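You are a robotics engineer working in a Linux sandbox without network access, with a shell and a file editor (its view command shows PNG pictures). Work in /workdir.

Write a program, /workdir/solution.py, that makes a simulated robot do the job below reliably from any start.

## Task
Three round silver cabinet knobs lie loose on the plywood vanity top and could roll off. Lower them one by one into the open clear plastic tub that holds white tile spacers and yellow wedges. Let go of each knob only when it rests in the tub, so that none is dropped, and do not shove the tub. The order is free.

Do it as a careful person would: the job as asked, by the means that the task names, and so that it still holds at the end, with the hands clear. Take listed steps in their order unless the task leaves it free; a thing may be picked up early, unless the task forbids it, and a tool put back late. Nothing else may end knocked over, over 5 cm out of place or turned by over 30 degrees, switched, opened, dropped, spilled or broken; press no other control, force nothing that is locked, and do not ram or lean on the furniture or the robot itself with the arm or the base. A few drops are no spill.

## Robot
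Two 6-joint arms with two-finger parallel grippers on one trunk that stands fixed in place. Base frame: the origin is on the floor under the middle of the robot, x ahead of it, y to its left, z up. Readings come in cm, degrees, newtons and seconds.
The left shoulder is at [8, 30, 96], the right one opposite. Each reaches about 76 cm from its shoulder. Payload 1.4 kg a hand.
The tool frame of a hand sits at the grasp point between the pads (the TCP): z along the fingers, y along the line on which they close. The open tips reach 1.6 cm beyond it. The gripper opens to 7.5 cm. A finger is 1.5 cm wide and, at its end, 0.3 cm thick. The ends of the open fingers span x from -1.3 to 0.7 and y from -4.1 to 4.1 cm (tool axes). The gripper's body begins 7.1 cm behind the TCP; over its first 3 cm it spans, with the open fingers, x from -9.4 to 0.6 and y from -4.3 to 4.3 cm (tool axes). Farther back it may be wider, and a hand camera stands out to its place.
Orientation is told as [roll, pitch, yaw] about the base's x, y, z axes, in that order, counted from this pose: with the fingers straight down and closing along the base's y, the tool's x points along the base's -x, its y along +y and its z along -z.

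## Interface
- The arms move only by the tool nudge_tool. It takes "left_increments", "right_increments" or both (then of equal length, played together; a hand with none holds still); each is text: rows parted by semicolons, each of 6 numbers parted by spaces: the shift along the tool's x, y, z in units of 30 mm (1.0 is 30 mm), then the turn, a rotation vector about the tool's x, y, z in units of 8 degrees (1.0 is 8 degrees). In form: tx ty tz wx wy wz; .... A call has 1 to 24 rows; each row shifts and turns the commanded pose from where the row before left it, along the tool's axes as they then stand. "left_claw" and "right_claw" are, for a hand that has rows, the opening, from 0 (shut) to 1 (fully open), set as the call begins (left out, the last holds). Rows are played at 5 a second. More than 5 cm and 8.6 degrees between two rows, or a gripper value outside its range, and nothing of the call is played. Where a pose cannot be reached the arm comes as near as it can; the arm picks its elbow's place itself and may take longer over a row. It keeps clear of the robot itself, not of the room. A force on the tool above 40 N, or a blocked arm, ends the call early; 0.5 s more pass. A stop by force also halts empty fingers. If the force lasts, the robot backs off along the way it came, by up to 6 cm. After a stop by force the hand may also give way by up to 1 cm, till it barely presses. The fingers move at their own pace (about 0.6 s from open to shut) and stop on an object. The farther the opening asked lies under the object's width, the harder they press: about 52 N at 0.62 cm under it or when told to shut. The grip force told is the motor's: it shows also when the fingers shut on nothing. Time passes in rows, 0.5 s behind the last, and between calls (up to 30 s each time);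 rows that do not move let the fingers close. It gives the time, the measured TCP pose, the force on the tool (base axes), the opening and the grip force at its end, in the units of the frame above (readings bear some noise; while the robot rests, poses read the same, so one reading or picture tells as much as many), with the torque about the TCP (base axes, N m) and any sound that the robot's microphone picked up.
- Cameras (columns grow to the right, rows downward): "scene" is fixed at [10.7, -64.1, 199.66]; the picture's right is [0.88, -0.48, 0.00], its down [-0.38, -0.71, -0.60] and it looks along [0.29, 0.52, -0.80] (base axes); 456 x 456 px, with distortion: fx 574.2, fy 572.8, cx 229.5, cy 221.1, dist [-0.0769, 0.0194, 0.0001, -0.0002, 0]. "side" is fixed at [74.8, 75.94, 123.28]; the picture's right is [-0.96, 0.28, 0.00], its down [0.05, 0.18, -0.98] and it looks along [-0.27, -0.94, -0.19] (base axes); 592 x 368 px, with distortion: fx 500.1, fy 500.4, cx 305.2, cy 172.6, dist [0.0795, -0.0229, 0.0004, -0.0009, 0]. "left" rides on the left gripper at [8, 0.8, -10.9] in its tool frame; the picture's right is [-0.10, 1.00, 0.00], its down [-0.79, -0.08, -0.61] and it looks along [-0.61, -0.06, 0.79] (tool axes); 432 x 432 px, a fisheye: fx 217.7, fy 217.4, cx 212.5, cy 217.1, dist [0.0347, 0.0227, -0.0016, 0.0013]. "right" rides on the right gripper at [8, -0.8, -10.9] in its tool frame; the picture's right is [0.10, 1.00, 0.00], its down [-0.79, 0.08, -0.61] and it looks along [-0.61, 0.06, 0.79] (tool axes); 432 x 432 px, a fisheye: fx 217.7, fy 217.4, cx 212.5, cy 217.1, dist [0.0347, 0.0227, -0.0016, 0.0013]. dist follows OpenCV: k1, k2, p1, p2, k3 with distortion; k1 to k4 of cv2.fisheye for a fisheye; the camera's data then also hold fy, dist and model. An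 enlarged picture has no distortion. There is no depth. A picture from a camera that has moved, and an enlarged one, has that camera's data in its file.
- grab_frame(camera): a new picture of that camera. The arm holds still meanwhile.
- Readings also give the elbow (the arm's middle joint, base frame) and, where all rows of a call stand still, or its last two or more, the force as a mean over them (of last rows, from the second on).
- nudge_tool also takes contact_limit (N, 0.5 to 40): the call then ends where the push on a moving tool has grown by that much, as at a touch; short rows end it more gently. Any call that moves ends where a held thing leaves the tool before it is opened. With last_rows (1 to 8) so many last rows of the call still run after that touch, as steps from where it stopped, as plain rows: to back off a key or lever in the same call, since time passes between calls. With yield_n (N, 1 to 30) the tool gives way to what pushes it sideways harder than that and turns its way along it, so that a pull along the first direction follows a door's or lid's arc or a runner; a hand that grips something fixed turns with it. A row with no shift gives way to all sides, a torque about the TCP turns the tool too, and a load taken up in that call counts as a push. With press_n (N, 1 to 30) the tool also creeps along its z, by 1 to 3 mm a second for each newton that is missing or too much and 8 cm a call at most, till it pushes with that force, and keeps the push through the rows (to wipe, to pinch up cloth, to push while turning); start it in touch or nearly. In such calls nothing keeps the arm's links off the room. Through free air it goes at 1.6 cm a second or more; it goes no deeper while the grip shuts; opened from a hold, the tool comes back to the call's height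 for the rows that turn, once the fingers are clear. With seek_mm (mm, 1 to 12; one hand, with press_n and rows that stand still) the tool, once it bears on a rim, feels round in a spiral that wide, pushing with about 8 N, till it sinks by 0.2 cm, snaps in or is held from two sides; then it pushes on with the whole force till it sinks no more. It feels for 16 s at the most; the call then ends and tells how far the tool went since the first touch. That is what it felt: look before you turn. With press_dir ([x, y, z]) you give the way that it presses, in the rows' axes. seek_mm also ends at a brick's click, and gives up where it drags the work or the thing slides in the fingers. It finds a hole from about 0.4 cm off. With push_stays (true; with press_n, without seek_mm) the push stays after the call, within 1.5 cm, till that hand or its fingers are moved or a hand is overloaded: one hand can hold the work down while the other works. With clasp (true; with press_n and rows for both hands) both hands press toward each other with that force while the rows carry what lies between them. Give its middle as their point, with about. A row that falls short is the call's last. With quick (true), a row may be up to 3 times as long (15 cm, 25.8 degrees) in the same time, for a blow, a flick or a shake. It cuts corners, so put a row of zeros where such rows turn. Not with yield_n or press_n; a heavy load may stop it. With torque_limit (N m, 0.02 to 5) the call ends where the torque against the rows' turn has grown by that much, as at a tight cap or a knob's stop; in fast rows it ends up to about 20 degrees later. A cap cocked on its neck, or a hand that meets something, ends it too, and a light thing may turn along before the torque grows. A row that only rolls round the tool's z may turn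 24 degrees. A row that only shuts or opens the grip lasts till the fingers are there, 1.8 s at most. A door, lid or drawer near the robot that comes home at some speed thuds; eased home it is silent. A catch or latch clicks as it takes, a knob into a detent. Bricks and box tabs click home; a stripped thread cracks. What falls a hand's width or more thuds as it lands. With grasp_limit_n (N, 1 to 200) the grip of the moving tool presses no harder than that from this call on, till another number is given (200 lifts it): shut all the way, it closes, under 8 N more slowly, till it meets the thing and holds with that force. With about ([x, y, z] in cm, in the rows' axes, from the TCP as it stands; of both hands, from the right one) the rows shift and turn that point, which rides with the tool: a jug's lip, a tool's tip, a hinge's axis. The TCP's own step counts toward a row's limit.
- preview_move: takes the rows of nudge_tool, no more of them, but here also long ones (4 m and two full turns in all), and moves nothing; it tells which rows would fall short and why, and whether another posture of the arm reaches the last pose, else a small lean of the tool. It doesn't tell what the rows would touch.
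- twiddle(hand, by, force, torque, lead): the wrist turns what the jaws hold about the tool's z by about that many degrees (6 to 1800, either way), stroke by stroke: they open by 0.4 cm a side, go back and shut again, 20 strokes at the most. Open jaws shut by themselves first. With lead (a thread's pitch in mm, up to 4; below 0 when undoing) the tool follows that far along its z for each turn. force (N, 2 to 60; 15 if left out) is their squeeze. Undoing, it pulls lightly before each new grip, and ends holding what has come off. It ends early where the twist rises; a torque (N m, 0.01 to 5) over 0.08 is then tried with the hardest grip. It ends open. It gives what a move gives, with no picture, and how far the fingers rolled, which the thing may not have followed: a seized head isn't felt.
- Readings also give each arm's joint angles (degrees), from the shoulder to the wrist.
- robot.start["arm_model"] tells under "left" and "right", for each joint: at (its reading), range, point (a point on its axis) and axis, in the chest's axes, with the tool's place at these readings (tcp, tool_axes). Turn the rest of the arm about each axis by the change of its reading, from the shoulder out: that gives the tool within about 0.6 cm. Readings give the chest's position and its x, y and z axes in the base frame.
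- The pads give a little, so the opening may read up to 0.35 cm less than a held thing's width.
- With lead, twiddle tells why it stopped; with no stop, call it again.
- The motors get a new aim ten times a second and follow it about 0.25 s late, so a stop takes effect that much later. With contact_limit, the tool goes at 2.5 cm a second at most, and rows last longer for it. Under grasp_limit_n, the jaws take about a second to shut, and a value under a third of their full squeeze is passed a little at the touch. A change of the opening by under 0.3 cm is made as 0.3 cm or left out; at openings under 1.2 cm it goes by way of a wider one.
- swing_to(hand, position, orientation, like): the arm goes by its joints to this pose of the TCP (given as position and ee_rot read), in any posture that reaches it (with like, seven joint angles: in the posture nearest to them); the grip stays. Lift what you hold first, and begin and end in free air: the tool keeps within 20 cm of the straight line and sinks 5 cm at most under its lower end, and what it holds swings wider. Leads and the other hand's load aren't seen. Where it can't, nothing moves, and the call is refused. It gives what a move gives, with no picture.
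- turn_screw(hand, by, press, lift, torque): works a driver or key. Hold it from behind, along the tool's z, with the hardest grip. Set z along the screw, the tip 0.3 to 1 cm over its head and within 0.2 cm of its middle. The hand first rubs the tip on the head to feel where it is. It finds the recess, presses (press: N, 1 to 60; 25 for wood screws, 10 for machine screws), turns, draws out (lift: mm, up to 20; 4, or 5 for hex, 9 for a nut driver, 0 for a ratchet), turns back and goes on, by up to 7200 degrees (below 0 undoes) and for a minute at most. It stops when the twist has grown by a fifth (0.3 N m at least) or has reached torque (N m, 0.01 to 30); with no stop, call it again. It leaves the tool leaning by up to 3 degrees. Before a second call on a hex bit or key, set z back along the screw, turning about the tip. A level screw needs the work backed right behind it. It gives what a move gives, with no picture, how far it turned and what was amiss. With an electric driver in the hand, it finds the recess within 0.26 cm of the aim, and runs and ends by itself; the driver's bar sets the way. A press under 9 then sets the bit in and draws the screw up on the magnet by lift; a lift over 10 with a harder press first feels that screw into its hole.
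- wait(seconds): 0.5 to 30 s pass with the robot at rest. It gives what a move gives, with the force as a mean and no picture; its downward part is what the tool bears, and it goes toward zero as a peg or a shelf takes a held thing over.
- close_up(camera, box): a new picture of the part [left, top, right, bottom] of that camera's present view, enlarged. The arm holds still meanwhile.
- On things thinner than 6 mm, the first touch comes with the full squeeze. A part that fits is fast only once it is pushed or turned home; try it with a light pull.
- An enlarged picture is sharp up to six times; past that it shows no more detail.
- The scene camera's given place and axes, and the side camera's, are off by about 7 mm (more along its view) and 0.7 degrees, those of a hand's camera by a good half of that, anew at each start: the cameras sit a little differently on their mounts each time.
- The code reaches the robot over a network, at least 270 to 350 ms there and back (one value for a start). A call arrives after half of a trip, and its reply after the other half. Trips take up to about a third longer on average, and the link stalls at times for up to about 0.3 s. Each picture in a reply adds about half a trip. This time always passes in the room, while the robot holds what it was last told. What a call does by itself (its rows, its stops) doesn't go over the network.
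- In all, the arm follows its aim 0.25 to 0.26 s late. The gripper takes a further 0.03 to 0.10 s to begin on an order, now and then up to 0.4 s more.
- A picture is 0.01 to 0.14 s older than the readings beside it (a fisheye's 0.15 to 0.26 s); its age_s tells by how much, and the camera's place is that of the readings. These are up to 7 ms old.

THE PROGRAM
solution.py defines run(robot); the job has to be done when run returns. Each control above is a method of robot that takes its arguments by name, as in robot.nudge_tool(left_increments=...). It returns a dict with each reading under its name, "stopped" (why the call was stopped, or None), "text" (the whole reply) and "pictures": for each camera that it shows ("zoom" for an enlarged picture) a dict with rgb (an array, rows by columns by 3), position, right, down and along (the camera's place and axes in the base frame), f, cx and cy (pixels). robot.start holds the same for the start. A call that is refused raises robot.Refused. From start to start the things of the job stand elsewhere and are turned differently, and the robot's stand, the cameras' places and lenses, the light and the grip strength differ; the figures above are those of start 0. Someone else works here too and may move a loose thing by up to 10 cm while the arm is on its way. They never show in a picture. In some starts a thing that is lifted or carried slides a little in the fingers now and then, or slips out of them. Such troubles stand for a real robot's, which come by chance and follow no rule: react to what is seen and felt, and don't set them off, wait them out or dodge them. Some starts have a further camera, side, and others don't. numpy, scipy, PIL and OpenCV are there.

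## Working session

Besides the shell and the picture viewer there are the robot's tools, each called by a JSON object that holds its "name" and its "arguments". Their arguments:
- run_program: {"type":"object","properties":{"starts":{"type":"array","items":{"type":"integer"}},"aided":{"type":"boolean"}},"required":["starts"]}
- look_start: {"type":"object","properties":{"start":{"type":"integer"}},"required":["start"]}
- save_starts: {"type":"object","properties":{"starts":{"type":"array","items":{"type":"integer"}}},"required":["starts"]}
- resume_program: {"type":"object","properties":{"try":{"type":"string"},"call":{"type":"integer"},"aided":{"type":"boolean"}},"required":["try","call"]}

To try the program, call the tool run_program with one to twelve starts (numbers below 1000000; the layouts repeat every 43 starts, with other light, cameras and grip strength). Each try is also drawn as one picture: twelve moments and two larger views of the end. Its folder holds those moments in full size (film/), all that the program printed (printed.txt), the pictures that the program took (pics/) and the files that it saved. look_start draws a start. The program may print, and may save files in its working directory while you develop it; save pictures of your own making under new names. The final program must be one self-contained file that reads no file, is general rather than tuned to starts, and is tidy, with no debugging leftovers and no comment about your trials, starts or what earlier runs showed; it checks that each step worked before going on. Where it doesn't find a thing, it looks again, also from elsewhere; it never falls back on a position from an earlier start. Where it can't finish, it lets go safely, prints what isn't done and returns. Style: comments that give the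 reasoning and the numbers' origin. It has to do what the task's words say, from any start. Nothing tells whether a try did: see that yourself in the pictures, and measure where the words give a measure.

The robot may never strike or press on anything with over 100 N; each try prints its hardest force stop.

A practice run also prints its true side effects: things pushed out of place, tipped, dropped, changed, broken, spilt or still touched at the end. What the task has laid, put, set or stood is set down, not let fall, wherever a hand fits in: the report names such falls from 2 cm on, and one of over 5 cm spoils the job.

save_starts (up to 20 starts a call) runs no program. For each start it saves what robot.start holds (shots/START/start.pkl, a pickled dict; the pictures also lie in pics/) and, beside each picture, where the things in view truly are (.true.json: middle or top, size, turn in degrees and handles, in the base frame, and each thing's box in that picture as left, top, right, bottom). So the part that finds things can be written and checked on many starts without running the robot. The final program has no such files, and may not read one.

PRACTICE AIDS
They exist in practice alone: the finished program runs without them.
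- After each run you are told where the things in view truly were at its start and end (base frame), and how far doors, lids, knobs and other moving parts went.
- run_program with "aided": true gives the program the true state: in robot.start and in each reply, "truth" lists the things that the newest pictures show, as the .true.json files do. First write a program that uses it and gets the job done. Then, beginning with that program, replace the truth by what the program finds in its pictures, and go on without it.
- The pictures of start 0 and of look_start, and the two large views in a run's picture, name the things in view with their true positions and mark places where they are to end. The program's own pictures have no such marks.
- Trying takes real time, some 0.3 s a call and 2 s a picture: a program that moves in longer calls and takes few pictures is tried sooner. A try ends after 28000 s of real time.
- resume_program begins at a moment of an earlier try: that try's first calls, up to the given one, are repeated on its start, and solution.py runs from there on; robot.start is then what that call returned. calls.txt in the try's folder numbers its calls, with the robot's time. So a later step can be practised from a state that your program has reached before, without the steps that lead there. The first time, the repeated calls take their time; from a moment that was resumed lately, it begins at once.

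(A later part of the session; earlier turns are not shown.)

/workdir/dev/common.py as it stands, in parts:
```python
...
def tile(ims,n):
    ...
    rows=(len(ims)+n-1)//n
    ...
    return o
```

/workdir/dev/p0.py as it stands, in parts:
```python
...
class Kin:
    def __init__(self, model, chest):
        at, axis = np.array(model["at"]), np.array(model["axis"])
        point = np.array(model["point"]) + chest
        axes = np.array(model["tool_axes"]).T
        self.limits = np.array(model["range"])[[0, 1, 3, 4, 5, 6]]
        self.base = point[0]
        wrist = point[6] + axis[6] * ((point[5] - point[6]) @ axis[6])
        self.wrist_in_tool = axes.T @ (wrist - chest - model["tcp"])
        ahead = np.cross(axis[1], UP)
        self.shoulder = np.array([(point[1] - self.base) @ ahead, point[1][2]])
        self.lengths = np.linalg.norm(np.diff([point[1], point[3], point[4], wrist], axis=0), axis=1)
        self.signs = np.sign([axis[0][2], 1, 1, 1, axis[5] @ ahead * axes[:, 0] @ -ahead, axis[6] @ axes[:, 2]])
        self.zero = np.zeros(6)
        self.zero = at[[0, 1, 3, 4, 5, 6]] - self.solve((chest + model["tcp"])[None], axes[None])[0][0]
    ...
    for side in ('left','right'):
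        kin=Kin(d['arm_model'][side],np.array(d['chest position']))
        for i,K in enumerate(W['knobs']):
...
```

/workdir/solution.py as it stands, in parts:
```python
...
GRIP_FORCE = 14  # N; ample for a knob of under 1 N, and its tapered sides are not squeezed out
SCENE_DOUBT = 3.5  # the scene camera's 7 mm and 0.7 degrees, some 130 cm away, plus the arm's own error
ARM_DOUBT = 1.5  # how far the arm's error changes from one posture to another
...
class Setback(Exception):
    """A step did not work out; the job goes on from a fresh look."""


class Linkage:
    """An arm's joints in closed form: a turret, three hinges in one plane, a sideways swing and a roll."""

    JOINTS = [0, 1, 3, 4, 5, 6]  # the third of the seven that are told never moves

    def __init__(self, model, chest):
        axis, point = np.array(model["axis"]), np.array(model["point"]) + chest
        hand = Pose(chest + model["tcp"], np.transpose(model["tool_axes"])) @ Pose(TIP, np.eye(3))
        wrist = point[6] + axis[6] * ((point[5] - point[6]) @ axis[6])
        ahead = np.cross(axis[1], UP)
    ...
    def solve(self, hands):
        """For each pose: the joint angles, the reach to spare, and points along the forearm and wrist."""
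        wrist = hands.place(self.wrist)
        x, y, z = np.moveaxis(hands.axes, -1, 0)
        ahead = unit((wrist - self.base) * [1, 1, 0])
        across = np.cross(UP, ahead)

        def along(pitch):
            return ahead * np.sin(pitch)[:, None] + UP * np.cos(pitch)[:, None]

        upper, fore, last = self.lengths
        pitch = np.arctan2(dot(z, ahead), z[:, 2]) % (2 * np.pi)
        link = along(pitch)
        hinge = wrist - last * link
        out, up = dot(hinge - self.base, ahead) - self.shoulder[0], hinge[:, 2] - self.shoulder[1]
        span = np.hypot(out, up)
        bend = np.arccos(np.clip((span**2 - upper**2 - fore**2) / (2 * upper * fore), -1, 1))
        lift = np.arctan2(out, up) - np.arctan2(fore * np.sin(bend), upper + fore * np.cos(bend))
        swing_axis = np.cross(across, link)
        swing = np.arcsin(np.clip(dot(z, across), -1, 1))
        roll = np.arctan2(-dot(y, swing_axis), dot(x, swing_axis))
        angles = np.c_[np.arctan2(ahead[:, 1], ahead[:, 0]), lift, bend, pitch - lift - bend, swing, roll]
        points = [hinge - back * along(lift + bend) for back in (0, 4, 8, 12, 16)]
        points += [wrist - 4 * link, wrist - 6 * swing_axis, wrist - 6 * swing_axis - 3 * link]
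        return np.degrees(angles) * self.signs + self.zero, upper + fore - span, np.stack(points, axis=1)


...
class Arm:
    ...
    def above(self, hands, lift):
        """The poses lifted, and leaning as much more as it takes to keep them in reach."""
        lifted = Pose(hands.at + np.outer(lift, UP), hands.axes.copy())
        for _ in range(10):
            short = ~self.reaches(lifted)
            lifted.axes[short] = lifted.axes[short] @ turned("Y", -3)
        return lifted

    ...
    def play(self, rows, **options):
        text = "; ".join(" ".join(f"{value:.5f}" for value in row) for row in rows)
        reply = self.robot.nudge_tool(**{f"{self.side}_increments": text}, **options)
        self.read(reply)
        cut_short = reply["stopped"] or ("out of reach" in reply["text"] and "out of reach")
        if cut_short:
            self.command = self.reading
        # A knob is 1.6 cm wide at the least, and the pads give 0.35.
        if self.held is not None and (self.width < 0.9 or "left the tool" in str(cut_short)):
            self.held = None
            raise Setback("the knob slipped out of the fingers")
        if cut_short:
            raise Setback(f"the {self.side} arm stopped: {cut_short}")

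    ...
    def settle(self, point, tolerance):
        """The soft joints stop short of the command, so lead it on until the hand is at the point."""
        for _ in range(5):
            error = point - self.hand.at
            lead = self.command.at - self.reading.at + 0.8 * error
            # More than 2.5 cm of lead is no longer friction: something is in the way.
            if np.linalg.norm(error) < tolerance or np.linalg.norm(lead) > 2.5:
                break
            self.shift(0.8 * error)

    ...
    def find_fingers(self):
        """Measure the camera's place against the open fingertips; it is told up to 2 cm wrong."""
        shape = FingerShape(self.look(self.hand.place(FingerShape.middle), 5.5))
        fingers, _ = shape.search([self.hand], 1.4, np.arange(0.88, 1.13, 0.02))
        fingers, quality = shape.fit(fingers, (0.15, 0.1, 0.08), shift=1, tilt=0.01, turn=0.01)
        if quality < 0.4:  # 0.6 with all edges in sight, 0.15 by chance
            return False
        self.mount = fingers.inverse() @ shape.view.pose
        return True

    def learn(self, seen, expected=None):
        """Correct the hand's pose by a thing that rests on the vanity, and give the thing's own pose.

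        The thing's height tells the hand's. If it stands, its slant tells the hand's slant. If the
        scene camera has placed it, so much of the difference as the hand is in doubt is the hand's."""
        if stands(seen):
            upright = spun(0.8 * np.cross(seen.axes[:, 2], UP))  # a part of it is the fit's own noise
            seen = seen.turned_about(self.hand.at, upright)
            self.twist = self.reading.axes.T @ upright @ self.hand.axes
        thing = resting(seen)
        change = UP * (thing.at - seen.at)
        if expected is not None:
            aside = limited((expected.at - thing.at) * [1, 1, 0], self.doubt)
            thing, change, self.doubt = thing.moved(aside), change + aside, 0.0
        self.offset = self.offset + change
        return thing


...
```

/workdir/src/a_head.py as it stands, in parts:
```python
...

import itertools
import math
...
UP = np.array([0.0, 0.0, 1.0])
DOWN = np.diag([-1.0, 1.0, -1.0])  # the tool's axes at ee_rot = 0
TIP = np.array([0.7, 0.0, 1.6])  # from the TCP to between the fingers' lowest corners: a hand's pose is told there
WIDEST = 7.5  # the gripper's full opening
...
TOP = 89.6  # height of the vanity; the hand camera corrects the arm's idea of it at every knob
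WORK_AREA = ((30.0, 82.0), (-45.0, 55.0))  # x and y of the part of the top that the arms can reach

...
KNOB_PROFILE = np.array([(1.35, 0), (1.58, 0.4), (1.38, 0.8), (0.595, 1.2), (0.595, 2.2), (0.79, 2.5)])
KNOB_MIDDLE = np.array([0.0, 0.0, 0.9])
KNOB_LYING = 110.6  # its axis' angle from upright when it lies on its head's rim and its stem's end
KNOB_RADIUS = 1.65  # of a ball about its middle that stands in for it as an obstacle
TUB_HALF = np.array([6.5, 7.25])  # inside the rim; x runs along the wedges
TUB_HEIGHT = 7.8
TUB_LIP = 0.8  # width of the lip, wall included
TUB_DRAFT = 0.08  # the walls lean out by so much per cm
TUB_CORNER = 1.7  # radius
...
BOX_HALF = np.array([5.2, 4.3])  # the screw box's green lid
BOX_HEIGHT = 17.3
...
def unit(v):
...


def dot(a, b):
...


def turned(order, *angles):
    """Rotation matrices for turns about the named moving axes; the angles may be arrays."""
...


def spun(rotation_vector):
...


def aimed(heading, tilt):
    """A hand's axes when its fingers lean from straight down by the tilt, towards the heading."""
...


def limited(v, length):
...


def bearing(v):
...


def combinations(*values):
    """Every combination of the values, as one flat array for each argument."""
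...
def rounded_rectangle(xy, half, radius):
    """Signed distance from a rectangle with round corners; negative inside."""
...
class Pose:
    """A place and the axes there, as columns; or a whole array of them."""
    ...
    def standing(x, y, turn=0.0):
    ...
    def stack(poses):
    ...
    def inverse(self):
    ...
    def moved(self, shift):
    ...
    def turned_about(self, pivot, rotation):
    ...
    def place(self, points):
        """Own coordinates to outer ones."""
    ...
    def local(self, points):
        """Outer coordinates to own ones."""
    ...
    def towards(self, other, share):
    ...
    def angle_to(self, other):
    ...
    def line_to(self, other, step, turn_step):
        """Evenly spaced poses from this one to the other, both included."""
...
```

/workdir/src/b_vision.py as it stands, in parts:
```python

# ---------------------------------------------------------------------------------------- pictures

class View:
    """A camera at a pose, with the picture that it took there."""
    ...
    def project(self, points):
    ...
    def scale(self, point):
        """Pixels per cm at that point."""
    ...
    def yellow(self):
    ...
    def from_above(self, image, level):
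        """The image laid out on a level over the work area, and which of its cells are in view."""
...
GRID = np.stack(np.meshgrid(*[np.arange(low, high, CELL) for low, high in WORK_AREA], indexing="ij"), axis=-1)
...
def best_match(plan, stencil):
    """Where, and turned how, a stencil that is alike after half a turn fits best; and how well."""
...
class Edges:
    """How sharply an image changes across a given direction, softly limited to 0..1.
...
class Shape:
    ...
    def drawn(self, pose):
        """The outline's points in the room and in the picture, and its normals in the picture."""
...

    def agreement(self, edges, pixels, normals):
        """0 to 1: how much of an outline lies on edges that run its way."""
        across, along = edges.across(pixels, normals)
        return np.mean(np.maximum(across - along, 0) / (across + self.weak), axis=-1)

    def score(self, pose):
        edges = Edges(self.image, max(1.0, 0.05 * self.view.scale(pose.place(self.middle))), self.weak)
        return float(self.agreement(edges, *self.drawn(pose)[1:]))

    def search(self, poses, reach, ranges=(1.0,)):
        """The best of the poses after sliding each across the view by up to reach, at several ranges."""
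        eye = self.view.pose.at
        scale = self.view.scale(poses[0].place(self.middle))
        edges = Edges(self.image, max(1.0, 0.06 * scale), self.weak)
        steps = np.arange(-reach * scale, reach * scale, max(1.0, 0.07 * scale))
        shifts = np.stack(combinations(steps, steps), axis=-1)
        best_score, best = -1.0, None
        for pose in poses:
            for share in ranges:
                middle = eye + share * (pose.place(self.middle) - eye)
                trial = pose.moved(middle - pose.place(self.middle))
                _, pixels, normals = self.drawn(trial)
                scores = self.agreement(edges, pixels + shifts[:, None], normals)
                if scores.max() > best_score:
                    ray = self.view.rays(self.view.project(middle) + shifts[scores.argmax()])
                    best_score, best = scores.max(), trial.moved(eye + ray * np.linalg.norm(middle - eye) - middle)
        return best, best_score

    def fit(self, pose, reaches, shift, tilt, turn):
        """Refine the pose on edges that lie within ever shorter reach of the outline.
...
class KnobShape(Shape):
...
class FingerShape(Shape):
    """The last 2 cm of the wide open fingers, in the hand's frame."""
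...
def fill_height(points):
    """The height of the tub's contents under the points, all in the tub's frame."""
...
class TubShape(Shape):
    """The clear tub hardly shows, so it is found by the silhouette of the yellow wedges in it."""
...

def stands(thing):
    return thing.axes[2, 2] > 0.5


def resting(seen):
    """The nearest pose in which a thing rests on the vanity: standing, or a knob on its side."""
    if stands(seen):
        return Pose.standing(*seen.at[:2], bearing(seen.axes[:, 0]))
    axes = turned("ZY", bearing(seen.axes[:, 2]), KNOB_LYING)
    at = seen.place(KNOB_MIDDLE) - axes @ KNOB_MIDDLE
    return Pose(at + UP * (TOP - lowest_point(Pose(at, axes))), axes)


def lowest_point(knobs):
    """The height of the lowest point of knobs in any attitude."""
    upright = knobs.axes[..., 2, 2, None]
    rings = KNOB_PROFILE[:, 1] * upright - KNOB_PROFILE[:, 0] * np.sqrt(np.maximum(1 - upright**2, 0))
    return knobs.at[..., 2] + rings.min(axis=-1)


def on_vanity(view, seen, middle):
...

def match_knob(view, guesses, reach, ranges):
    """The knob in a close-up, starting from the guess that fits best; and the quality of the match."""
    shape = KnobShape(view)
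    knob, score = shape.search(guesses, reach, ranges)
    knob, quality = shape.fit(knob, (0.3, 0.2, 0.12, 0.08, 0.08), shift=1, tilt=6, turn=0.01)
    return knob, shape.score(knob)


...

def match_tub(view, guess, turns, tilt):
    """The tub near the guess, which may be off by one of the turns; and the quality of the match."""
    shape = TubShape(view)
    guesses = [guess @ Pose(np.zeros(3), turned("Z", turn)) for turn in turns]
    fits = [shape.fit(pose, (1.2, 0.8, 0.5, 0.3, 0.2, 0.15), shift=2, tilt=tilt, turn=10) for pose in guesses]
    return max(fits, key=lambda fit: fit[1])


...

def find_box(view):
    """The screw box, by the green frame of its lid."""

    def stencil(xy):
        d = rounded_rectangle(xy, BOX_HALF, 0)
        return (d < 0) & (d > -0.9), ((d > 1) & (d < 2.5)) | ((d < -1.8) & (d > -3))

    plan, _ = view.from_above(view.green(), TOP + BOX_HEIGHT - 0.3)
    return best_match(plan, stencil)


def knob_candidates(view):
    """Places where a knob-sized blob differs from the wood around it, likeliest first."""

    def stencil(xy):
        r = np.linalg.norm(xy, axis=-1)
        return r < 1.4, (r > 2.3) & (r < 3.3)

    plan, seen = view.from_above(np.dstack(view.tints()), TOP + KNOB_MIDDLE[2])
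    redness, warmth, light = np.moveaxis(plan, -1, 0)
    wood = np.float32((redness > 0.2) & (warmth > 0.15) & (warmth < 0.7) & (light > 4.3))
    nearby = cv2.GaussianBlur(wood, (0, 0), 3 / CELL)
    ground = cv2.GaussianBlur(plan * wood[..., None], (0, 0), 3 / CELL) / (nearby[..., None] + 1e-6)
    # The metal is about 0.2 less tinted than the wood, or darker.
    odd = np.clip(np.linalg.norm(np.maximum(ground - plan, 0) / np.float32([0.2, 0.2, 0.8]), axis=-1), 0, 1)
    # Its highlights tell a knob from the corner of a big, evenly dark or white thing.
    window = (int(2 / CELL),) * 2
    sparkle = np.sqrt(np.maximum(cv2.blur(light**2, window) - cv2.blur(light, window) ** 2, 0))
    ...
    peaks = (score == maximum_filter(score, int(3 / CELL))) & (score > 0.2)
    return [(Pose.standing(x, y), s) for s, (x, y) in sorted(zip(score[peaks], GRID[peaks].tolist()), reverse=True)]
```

```bash
cd /workdir; cp -r src src_v1; python - <<'E'
def sub(p,old,new):
    s=open(p).read(); assert s.count(old)==1,(p,old,s.count(old)); open(p,'w').write(s.replace(old,new))
def between(p,a,b,new):
    s=open(p).read(); i=s.index(a); j=s.index(b,i) if b else len(s); open(p,'w').write(s[:i]+new+s[j:])
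A='src/a_head.py'; B='src/b_vision.py'; C='src/c_arm.py'
sub(A,'''KNOB_LYING = 110.6  # its axis' angle from upright when it lies on its head's rim and its stem's end
''','''KNOB_RIM = np.array([0.0, 0.0, 0.4])  # the middle of its widest ring
KNOB_WIDTH = 3.16
KNOB_SLANTS = (0, 110.6, 180)  # of its axis when it rests on its face, on its side and on its stem
''')
sub(A,"((30.0, 82.0), (-45.0, 55.0))","((30.0, 80.0), (-45.0, 55.0))")
sub(B,'''    def agreement(self, edges, pixels, normals):
        """0 to 1: how much of an outline lies on edges that run its way."""
        across, along = edges.across(pixels, normals)
        return np.mean(np.maximum(across - along, 0) / (across + self.weak), axis=-1)

    def score(self, pose):
        edges = Edges(self.image, max(1.0, 0.05 * self.view.scale(pose.place(self.middle))), self.weak)
        return float(self.agreement(edges, *self.drawn(pose)[1:]))
''','''    def agreement(self, edges, pixels, normals):
        """0 to 1 for each point of an outline: whether it lies on an edge that runs its way."""
        across, along = edges.across(pixels, normals)
        return np.maximum(across - along, 0) / (across + self.weak)

    def score(self, pose):
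        """The agreement in the outline's weakest directions; a straight edge or a corner lacks some."""
        _, pixels, normals = self.drawn(pose)
        edges = Edges(self.image, max(1.0, 0.05 * self.view.scale(pose.place(self.middle))), self.weak)
        sectors = (np.degrees(np.arctan2(normals[:, 1], normals[:, 0])) // 30 % 6).astype(int)
        sums = np.bincount(sectors, self.agreement(edges, pixels, normals), 6)
        return float(np.sort(sums / np.maximum(np.bincount(sectors, minlength=6), 1))[:3].mean())
''')
sub(B,"scores = self.agreement(edges, pixels + shifts[:, None], normals)\n","scores = self.agreement(edges, pixels + shifts[:, None], normals).mean(axis=1)\n")
sub(B,"        return best, best_score\n","        return best\n")
between(B,'def stands(thing)','def lowest_point','''def stands(thing):
    return thing.axes[2, 2] > 0.5


def resting(seen):
    """The nearest pose in which a thing rests on the vanity: upright, or a knob that has toppled."""
    if stands(seen):
        return Pose.standing(*seen.at[:2], bearing(seen.axes[:, 0]))
    slant = min(KNOB_SLANTS[1:], key=lambda slant: abs(math.cos(math.radians(slant)) - seen.axes[2, 2]))
    return toppled(seen, bearing(seen.axes[:, 2]), slant)


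def toppled(knob, heading, slant):
    """The knob turned about its middle, and set on the vanity."""
    axes = turned("ZY", heading, slant)
    knob = Pose(knob.place(KNOB_MIDDLE) - axes @ KNOB_MIDDLE, axes)
    return knob.moved(UP * (TOP - lowest_point(knob)))


''')
between(B,'def match_knob','def match_tub','''def match_knob(view, guesses, reach, ranges=(1.0,)):
    """The knob within reach of one of the guesses in a close-up, and the quality of the match."""
    shape = KnobShape(view)
    fits = []
    # The search is coarse in range, so a guess that is already good may end better without it.
    for start in (shape.search(guesses, reach, ranges), guesses[0]):
        knob, _ = shape.fit(start, (0.3, 0.2, 0.12, 0.08, 0.08), shift=1, tilt=6, turn=0.01)
        fits.append((knob, shape.score(knob)))
    return max(fits, key=lambda fit: fit[1])


def attitudes(knob):
    """A knob at the same place on the vanity, in all the ways that it can rest."""
    on_face, on_side, on_stem = KNOB_SLANTS
    ways = [(0, on_face), (0, on_stem)] + [(heading, on_side) for heading in range(0, 360, 20)]
    return [toppled(knob, *way) for way in ways]


''')
between(B,'def match_tub','def find_box','''def match_tub(view, guesses, tilt):
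    """The tub near one of the guesses, and the quality of the match."""
    shape = TubShape(view)
    fits = [shape.fit(pose, (1.2, 0.8, 0.5, 0.3, 0.2, 0.15), shift=2, tilt=tilt, turn=10) for pose in guesses]
    fits.append(shape.fit(guesses[0], (0.4, 0.3, 0.2, 0.15), shift=2, tilt=tilt, turn=10))
    return max(fits, key=lambda fit: fit[1])


def guess_tub(view, known):
    """The tub roughly, by its block of wedges, in each quarter turn that is near the one known."""
    plan, _ = view.from_above(view.yellow(), TOP + TubShape.middle[2])
    tub, _ = best_match(plan, TubShape.stencil)
    turns = [tub @ Pose(np.zeros(3), turned("Z", turn)) for turn in (0, 90, 180, 270)]
    return [tub for tub in turns if known is None or tub.angle_to(known) <= 91]


''')
sub(B,'''    return [(Pose.standing(x, y), s) for s, (x, y) in sorted(zip(score[peaks], GRID[peaks].tolist()), reverse=True)]''',
'''    return [Pose.standing(x, y) for x, y in GRID[peaks][np.argsort(-score[peaks])]]''')
E
cat > src/c_arm.py <<'E'


# ---------------------------------------------------------------------------------------- arms

GRIP_FORCE = 14  # N; ample for a knob of under 1 N, while a hard squeeze would shoot it off the pads
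SCENE_DOUBT = 3.5  # the scene camera's 7 mm and 0.7 degrees, some 130 cm away, plus the arm's own error
ARM_DOUBT = 1.5  # how far the arm's error changes from one posture to another
JOINT_MARGIN = 4  # degrees kept from the joints' stops
REACH_MARGIN = 0.5  # kept from full stretch, for the corrections that are still to come


class Setback(Exception):
    """A step did not work out; the job goes on from a fresh look."""


class Linkage:
    """An arm's joints in closed form: a turret, three hinges in one plane, a sideways swing and a roll."""

    JOINTS = [0, 1, 3, 4, 5, 6]  # the third of the seven that are told never moves

    def __init__(self, model, chest):
        axis, point = np.array(model["axis"]), np.array(model["point"]) + chest
        hand = Pose(chest + model["tcp"], np.transpose(model["tool_axes"])) @ Pose(TIP, np.eye(3))
        wrist = point[6] + axis[6] * ((point[5] - point[6]) @ axis[6])
        ahead = np.cross(axis[1], UP)
        self.base = point[0]
        self.shoulder = (point[1] - self.base) @ ahead, point[1][2]
        self.lengths = np.linalg.norm(np.diff([point[1], point[3], point[4], wrist], axis=0), axis=1)
        self.wrist = hand.local(wrist)
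        self.limits = np.array(model["range"])[self.JOINTS].T + [[JOINT_MARGIN], [-JOINT_MARGIN]]
        swing_sign = -(axis[5] @ ahead) * (hand.axes[:, 0] @ ahead)
        self.signs = np.sign([axis[0] @ UP, 1, 1, 1, swing_sign, axis[6] @ hand.axes[:, 2]])
        self.zero = np.zeros(6)
        self.zero = np.array(model["at"])[self.JOINTS] - self.solve(Pose.stack([hand]))[0][0]

    def solve(self, hands):
        """For each pose: the joint angles, the reach to spare, and points along the forearm and wrist."""
        wrist = hands.place(self.wrist)
        x, y, z = np.moveaxis(hands.axes, -1, 0)
        ahead = unit((wrist - self.base) * [1, 1, 0])
        across = np.cross(UP, ahead)

        def along(pitch):
            return ahead * np.sin(pitch)[:, None] + UP * np.cos(pitch)[:, None]

        upper, fore, last = self.lengths
        pitch = np.arctan2(dot(z, ahead), z[:, 2]) % (2 * np.pi)
        link = along(pitch)
        hinge = wrist - last * link
        out, up = dot(hinge - self.base, ahead) - self.shoulder[0], hinge[:, 2] - self.shoulder[1]
        span = np.hypot(out, up)
        bend = np.arccos(np.clip((span**2 - upper**2 - fore**2) / (2 * upper * fore), -1, 1))
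        lift = np.arctan2(out, up) - np.arctan2(fore * np.sin(bend), upper + fore * np.cos(bend))
        swing_axis = np.cross(across, link)
        swing = np.arcsin(np.clip(dot(z, across), -1, 1))
        roll = np.arctan2(-dot(y, swing_axis), dot(x, swing_axis))
        angles = np.c_[np.arctan2(ahead[:, 1], ahead[:, 0]), lift, bend, pitch - lift - bend, swing, roll]
        points = [hinge - back * along(lift + bend) for back in (0, 4, 8, 12, 16)]
        points += [wrist - 4 * link, wrist - 6 * swing_axis, wrist - 6 * swing_axis - 3 * link]
        return np.degrees(angles) * self.signs + self.zero, upper + fore - span, np.stack(points, axis=1)

    def within_stretch(self, hands):
        """The poses, leaning by up to 4 degrees more where the arm would else be too short."""
        axes = hands.axes.copy()
        for _ in range(8):
            short = self.solve(Pose(hands.at, axes))[1] < 0.15
            axes[short] = axes[short] @ turned("Y", -0.5)
        return Pose(hands.at, axes)


def hand_balls(opening, held=None):
    """The hand and its load as rows of x, y, z and radius, from the robot's description and pictures."""
    z = np.linspace(0, -8.7, 13)
    near = np.interp(-z, [0, 2.9, 6.1, 8.7], [0, 0.25, 0.9, -0.1])
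    far = np.interp(-z, [0, 4.1, 6.6], [-1.12, -4.9, -9.7])
    inner = np.full_like(z, opening / 2)
    outer = inner + np.interp(-z, [0, 2, 6.6], [0.3, 0.57, 2.2])
    edges = ((near, inner), (near, outer), (far, outer))
    fingers = [np.c_[x, side * y, z, 0 * z] for side in (1, -1) for x, y in edges]
    corners = list(itertools.product([-0.1], [-4.3, 0, 4.3], [-8.7, -9.7, -10.7, -11.7], [0]))
    body = list(itertools.product([-8.7, -5.2, -1.7], [-2.9, 0, 2.9], [-10.2], [1.6]))
    motor = [(-5.1, 0, z, 3) for z in (-12.6, -15.1, -17.6)]
    camera = [(x, 0, -13.7, 0.8) for x in (-0.7, 0.8, 2.3, 3.8, 5.3)] + [(7.7, y, -12.9, 1.6) for y in (-0.8, 0.8)]
    load = [] if held is None else [[*held.place(KNOB_MIDDLE), KNOB_RADIUS]]
    return np.vstack(fingers + [corners, body, motor, camera] + load)


class Camera:
    """One of the robot's cameras, as it stands."""

    def __init__(self, robot, name):
        self.robot, self.name = robot, name
        self.lens = robot.start["pictures"][name]

    def view_of(self, picture):
        return View(picture)

    def whole_view(self):
        return View(self.lens)

    def look(self):
        return self.view_of(self.robot.grab_frame(camera=self.name)["pictures"][self.name])

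    def close_up(self, point, radius):
        """An enlarged picture of what lies within the radius of the point."""
        view = self.whole_view()
        half = min(radius * view.scale(point), view.size.min() / 2 - 1)
        middle = np.clip(view.project(point), half, view.size - half)
        box = [int(edge) for edge in (*(middle - half), *(middle + half))]
        return self.view_of(self.robot.close_up(camera=self.name, box=box)["pictures"]["zoom"])


class Arm(Camera):
    """An arm with its hand camera. Its poses are the motors' readings, corrected by what it has seen."""

    def __init__(self, robot, name):
        super().__init__(robot, name)
        self.linkage = Linkage(robot.start["arm_model"][name], np.array(robot.start["chest position"]))
        self.offset, self.twist, self.doubt = np.zeros(3), np.eye(3), SCENE_DOUBT
        self.read(robot.start)
        self.command = self.reading
        self.told_mount = self.mount = self.reading.inverse() @ View(self.lens).pose
        self.held = None  # the pose in the hand of the knob that it grips
        # Parked, the hand is drawn back from the vanity and aside, out of the scene camera's way.
        heading = math.copysign(28, self.linkage.base[1])
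        self.home = self.outstretched(heading, 22, 6.5, 5)

    def outstretched(self, heading, length, height, tilt):
        x, y, _ = self.linkage.base + turned("Z", heading) @ [length, 0, 0]
        return Pose([x, y, TOP + height], aimed(heading, tilt))

    def read(self, reply):
        axes = Rotation.from_euler("xyz", reply[f"{self.name}_ee_rot"], degrees=True).as_matrix() @ DOWN
        self.reading = Pose(reply[f"{self.name}_position"] + axes @ TIP, axes)
        self.width = reply[f"{self.name}_gripper_width"]

    @property
    def hand(self):
        return Pose(self.reading.at + self.offset, self.reading.axes @ self.twist)

    @property
    def lead(self):
        """How far the command runs ahead of the soft joints."""
        return self.command.at - self.reading.at

    def as_read(self, hands):
        return Pose(hands.at - self.offset, hands.axes @ self.twist.T)

    def reaches(self, hands, margin=REACH_MARGIN):
        angles, spare, _ = self.linkage.solve(self.as_read(hands))
        low, high = self.linkage.limits
        return (spare > margin) & np.all((angles > low) & (angles < high), axis=1)

    def above(self, hands, lift):
        """The poses lifted, and leaning as much more as it takes to keep them in reach."""
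        lifted = Pose(hands.at + np.outer(lift, UP), hands.axes.copy())
        for _ in range(12):
            short = ~self.reaches(lifted)
            lifted.axes[short] = lifted.axes[short] @ turned("Y", -2.5)
        return lifted

    def balls(self, hands, shape):
        """Middles and radii of balls that cover the hand, given as its shape, and the forearm."""
        links = self.linkage.solve(self.as_read(hands))[2] + self.offset
        return np.hstack([hands.place(shape[:, :3]), links]), np.r_[shape[:, 3], [4.0] * links.shape[1]]

    def play(self, rows, **options):
        text = "; ".join(" ".join(f"{value:.5f}" for value in row) for row in rows)
        try:
            reply = self.robot.nudge_tool(**{f"{self.name}_increments": text}, **options)
        except self.robot.Refused as refusal:
            self.command = self.reading
            raise Setback(f"a move of the {self.name} arm was refused: {refusal}") from refusal
        self.read(reply)
        cut_short = reply["stopped"] or ("out of reach" in reply["text"] and "out of reach")
        if cut_short:
            self.command = self.reading
        # A knob is 1.6 cm wide at the least, and the pads give 0.35.
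        if self.held is not None and (self.width < 0.9 or "left the tool" in str(cut_short)):
            self.held = None
            raise Setback("a knob slipped out of the fingers")
        if cut_short:
            raise Setback(f"the {self.name} arm stopped: {cut_short}")

    def drive(self, command, step):
        """Lead the command along a line, a step and 4 degrees a row."""
        line = self.linkage.within_stretch(self.command.line_to(command, step, 4))
        tcp = Pose.stack([self.command, *line[1:]]) @ Pose(-TIP, np.eye(3))
        back = np.swapaxes(tcp.axes[:-1], 1, 2)
        shifts = (back @ np.diff(tcp.at, axis=0)[..., None])[..., 0]
        turns = Rotation.from_matrix(back @ tcp.axes[1:]).as_rotvec(degrees=True)
        self.command = line[-1]
        for rows in np.array_split(np.c_[shifts / 3, turns / 8], math.ceil(len(turns) / 24)):
            self.play(rows)

    def move(self, hand, step=1.0):
        """The command keeps its lead: upwards against the sag, and on short ways against friction too."""
        short = np.linalg.norm((hand.at - self.hand.at)[:2]) < 3
        self.drive(self.as_read(hand).moved(np.r_[short * self.lead[:2], max(self.lead[2], 0)]), step)

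    def shift(self, change):
        self.drive(self.command.moved(change), 0.5)

    def settle(self, point, tolerance):
        """The soft joints stop short of the command, so lead it on until the hand is at the point."""
        for _ in range(5):
            error = point - self.hand.at
            # More than 2.5 cm of lead is no longer friction and sag: something is in the way.
            if np.linalg.norm(error) < tolerance or np.linalg.norm(self.lead + 0.8 * error) > 2.5:
                break
            self.shift(0.8 * error)

    def open(self, width):
        self.held = None
        self.play(np.zeros((2, 6)), **{f"{self.name}_claw": min(width / WIDEST, 1.0)})

    def shut(self):
        self.play(np.zeros((3, 6)), grasp_limit_n=GRIP_FORCE, **{f"{self.name}_claw": 0.0})

    def view_of(self, picture):
        self.reading = View(picture).pose @ self.told_mount.inverse()
        return View(picture, self.hand @ self.mount)

    def whole_view(self):
        return View(self.lens, self.hand @ self.mount)

    def find_fingers(self):
        """Measure the camera's place against the open fingertips; it is told up to 2 cm wrong."""
        shape = FingerShape(self.close_up(self.hand.place(FingerShape.middle), 5.5))
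        fingers = shape.search([self.hand], 1.4, np.arange(0.88, 1.13, 0.02))
        fingers, quality = shape.fit(fingers, (0.15, 0.1, 0.08), shift=1, tilt=0.01, turn=0.01)
        if quality < 0.4:  # 0.6 with all edges in sight, 0.15 by chance
            return False
        self.mount = fingers.inverse() @ shape.view.pose
        return True

    def learn(self, seen, expected=None):
        """Correct the hand's pose by a thing that rests on the vanity, and give the thing's own pose.

        The thing's height tells the hand's. If it stands, its slant tells the hand's slant. If it is
        expected at a place, the difference is put down to the hand, as far as that is in doubt; but
        a much greater one means that the thing has been moved."""
        if stands(seen):
            upright = spun(0.8 * np.cross(seen.axes[:, 2], UP))  # a part of it is the fit's own noise
            seen = seen.turned_about(self.hand.at, upright)
            self.twist = self.reading.axes.T @ upright @ self.hand.axes
        thing = resting(seen)
        change = UP * (thing.at - seen.at)
        if expected is not None:
            aside = (expected.place(KNOB_MIDDLE) - thing.place(KNOB_MIDDLE)) * [1, 1, 0]
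            if np.linalg.norm(aside) < self.doubt + 1:
                aside = limited(aside, self.doubt)
                thing, change, self.doubt = thing.moved(aside), change + aside, 0.0
        self.offset = self.offset + change
        return thing
E
cat > src/d_plan.py <<'E'


# ---------------------------------------------------------------------------------------- planning

PICK_OPENING = 4.6  # 0.7 cm to spare on either side of a knob's head
PICK_HOVER = 6.0  # from this high the hand camera sees a knob well, and the fingers clear it by 3.5 cm
PICK_TILT = 30  # the pads meet the rim with their corners, and the camera sees both well
RELEASE_OPENING = 3.8  # no wider, to keep off the tub's walls and the other knobs
RIM_HOVER = 3.0  # a knob crosses the tub's rim so high: the stretched arm sags by up to 1.4 cm
KNOB_SPACING = 3.7  # between knobs in the tub: a head's width and a finger
ROOMY = 2.5  # more clearance than this is worth nothing more
TIGHT = 0.1  # and less than this is no way to go
STROKE = 3.0  # a pushed knob stays on the pad for so long

Plan = namedtuple("Plan", "hand hover score")
Push = namedtuple("Push", "axes way strokes score")


class Room:
    """What the hands have to keep clear of. The cloth and the mask are too low and far back to matter."""

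    def __init__(self):
        self.tub = self.box = None
        self.loose = []  # knobs on the vanity
        self.stowed = []  # knobs in the tub, in its frame

    def inside_tub(self, points):
        """How far the points lie within the rim, seen from above."""
        if self.tub is None:
            return np.full(np.shape(points)[:-1], -np.inf)
        return -rounded_rectangle(self.tub.local(points)[..., :2], TUB_HALF, TUB_CORNER)

    def clearance(self, arm, hands, shape, taken=None):
        """For each pose, the smallest gap between the arm and anything but the knob to be taken."""
        points, radii = arm.balls(hands, shape)
        height = points[..., 2] - TOP
        inside = self.inside_tub(points)
        off_wall = np.maximum(inside - TUB_DRAFT * np.maximum(TUB_HEIGHT - height, 0), -inside - TUB_LIP)
        off_box = rounded_rectangle(self.box.local(points)[..., :2], BOX_HALF, 0.5)
        gaps = np.where(radii > 0, height, np.inf)  # the fingers are meant to come down to the top
        for aside, top in ((off_wall, TUB_HEIGHT), (off_box, BOX_HEIGHT)):
            gaps = np.minimum(gaps, np.hypot(np.maximum(aside, 0), np.maximum(height - top, 0)))
        # Brushing a knob does less harm than touching the tub or the box, so 1.2 cm less will do.
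        for knob in [knob for knob in self.loose if knob is not taken] + [self.tub @ knob for knob in self.stowed]:
            gaps = np.minimum(gaps, np.linalg.norm(points - knob.place(KNOB_MIDDLE), axis=-1) - KNOB_RADIUS + 1.2)
        return np.min(gaps - radii, axis=1)


def rate_descents(arm, room, hands, lift, shape, taken=None):
    """For each pose a hover above it, and the clearance on the way down; -inf if there is none."""
    hovers = arm.above(hands, lift)
    usable = arm.reaches(hands) & arm.reaches(hovers)
    gaps = np.where(usable, ROOMY, -np.inf)
    for share in (0, 0.3, 0.65, 1):
        usable &= gaps > TIGHT
        if usable.any():
            on_the_way = hands[usable].towards(hovers[usable], share)
            gaps[usable] = np.minimum(gaps[usable], room.clearance(arm, on_the_way, shape, taken))
    return hovers, np.where(gaps > TIGHT, gaps, -np.inf)


def grip_pose(knob, axes):
    """The hand with the knob's rim between its pads. Anywhere else the knob tapers, and slips.

    The tips go down to the vanity, or 1 cm under the rim. Seen from the side a finger ends in a
    square corner, and the rim goes to the middle of its width at that height."""
    rim = knob.place(KNOB_RIM)
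    depth = min(rim[2] - TOP, 1.0)
    fingers = axes[..., 2]
    ahead = np.clip(depth / np.tan(2 * np.arccos(-fingers[..., 2:])), -0.3, 0.3)
    return Pose(rim - depth * UP - ahead * unit(fingers * [1, 1, 0]), axes)


def plan_pick(arm, room, knob, axes=None):
    """The best way for the arm to come down on a knob; with these axes, if any are given."""
    straight = bearing(knob.at - arm.linkage.base)
    turn, tilt = combinations(np.arange(-90, 91, 7.5), np.arange(10, 56, 2.5))
    costs = 0.005 * np.abs(turn) + 0.015 * np.abs(tilt - PICK_TILT) if axes is None else 0
    hands = grip_pose(knob, aimed(straight + turn, tilt) if axes is None else axes[None])
    hovers, gaps = rate_descents(arm, room, hands, PICK_HOVER, hand_balls(PICK_OPENING), knob)
    # Closing at a slant to a lying knob's axis would spin it away.
    scores = gaps - costs - 3 * np.abs(hands.axes[:, :, 1] @ knob.axes[:, 2])
    best = scores.argmax()
    return Plan(hands[best], hovers[best], scores[best])


def plan_push(arm, taker, room, knob):
    """How the arm can slide a knob along the vanity, with the flat of a finger, to where the taker gets it."""
    side = np.sign(taker.linkage.base[1] - arm.linkage.base[1])
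    rest = copy.copy(room)
    rest.loose = [other for other in room.loose if other is not knob]
    # The front edge is not seen, but the box stands back from it, so its middle marks safe ground.
    nearest = min(knob.at[0] - 1, room.box.at[0] - 2)
    best = Push(None, None, 0, -np.inf)
    for heading in range(-45, 46, 15):
        way = side * turned("Z", heading)[:, 1]
        axes = aimed(heading, np.arange(15, 51, 5))
        gaps = np.full(len(axes), ROOMY)
        for strokes in range(7):
            pushed = knob.moved(strokes * STROKE * way)
            _, here = rate_descents(arm, rest, grip_pose(pushed, axes), PICK_HOVER, hand_balls(PICK_OPENING + 1))
            gaps = np.minimum(gaps, here)
            if pushed.at[0] < nearest or gaps.max() < best.score or np.isinf(gaps.max()):
                break
            # The knob may stop a centimetre short.
            score = min(gaps.max(), plan_pick(taker, rest, pushed.moved(-way)).score) - 0.1 * strokes
            if strokes and score > best.score:
                best = Push(axes[gaps.argmax()], way, strokes, score)
    return best


def support_height(spots):
    """How high a knob comes to rest at spots in the tub's frame: on the highest point under its face."""
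    under = turned("Z", np.arange(0, 360, 30)) @ [KNOB_PROFILE[0, 0], 0, 0]
    return fill_height(spots[..., None, :] + under).max(axis=-1)


# Spots on the wedges where a knob may be set down, in the tub's frame.
SPOTS = np.stack(combinations(np.arange(-3.75, 3.8, 0.75), np.arange(-5.25, 5.3, 0.75), [0.0]), axis=-1)
SPOTS[:, 2] = support_height(SPOTS)


def plan_drops(arm, room, held, spots):
    """For each of the spots, the best way to set down a knob that is held so."""
    turn, tilt = combinations(np.arange(-50, 51, 10), np.arange(25, 68, 3))
    axes = aimed(bearing(room.tub.at - arm.linkage.base) + turn, tilt)
    knobs = Pose(np.zeros((len(axes), 3)), axes) @ held
    # The knob comes down on an edge, and then swivels about its rim until it lies flat.
    rims = knobs.place(KNOB_RIM)
    places = (room.tub.place(spots) + KNOB_RIM)[:, None] - rims
    hands = Pose(places.reshape(-1, 3), np.tile(axes, (len(spots), 1, 1)))
    lift = TOP + TUB_HEIGHT + RIM_HOVER - (places[..., 2] + lowest_point(knobs))
    hovers, gaps = rate_descents(arm, room, hands, lift.ravel(), hand_balls(RELEASE_OPENING, held))
    scores = gaps.reshape(len(spots), -1) - 0.003 * np.abs(turn) - 0.006 * np.abs(tilt - PICK_TILT)
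    # The wedges lie loose, and tip under a knob near their ends.
    scores -= 0.2 * np.maximum(np.abs(spots[:, :1]) - 2.25, 0)
    for knob in room.stowed:
        scores -= crowding(spots, knob.place(KNOB_MIDDLE))[:, None]
    best = np.arange(len(spots)) * len(axes) + scores.argmax(axis=1)
    return Plan(hands[best], hovers[best], scores.max(axis=1))


def crowding(one, other):
    return 1.5 * np.maximum(KNOB_SPACING - np.linalg.norm((one - other)[..., :2], axis=-1), 0)


def allot(ratings):
    """One of the SPOTS for each knob, given how each rates them, such that the worst off does best."""
    choices = combinations(*[np.argsort(-rating)[:60] for rating in ratings])
    scores = np.array([np.maximum(rating[spots], -9) for rating, spots in zip(ratings, choices)])
    worth = scores.min(axis=0) + 0.3 * scores.mean(axis=0)
    for one, other in itertools.combinations(choices, 2):
        worth -= crowding(SPOTS[one], SPOTS[other])
    return [spots[worth.argmax()] for spots in choices]


def plan_route(arm, room, goal):
    """Straight legs from the hand to the goal, by way of poses above and behind the two."""
    start, shape = arm.hand, hand_balls(arm.width, arm.held)
    ends = Pose.stack([start, goal])
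    lift, back, end = combinations([0, 2, 5, 9, 15], [0, 5, 10, 16, 22], [0, 1])
    outward = unit((ends.at - arm.linkage.base) * [1, 1, 0])
    vias = arm.above(ends[end].moved(-back[:, None] * outward[end]), ends.at[:, 2].max() - ends.at[end, 2] + lift)
    usable = arm.reaches(vias) & (room.clearance(arm, vias, shape) > 1)
    usable &= dot(vias.at - arm.linkage.base, outward[end]) > 20  # nearer, the hand would meet its own arm
    if arm.held is not None:  # a knob is not carried out over the floor
        usable &= vias.at[:, 0] > ends.at[:, 0].min() - 1
    nodes = Pose.stack([start, goal, *vias[usable]])
    wanted = 1.5 + max(arm.doubt, ARM_DOUBT)
    least = min(0.3, room.clearance(arm, ends, shape).min() - 0.1)

    def surcharge(one, other):
        leg = nodes[one].line_to(nodes[other], 1.0, 4)
        gaps = room.clearance(arm, leg, shape)
        if gaps.min() < least or not arm.reaches(leg, -0.2)[1:].all():
            return np.inf
        return 2 * np.sum(np.maximum(wanted - gaps, 0) ** 2)

    # Legs are costed by length and turn first, and for clearance only once the best route uses them.
    costs = 3 + np.linalg.norm(nodes.at[:, None] - nodes.at, axis=-1) + 0.1 * nodes[:, None].angle_to(nodes)
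    checked = set()
    while True:
        totals, following = dijkstra(costs, indices=1, return_predecessors=True)
        if not np.isfinite(totals[0]):
            raise Setback(f"the {arm.name} arm has no clear way")
        route = [0]
        while route[-1] != 1:
            route.append(following[route[-1]])
        fresh = set(zip(route, route[1:])) - checked
        if not fresh:
            return nodes[route[1:]]
        for one, other in fresh:
            costs[other, one] += surcharge(one, other)
        checked |= fresh
E
sed -i 's/^import itertools/import copy\nimport itertools/' src/a_head.py
```

```text
(no output)
```

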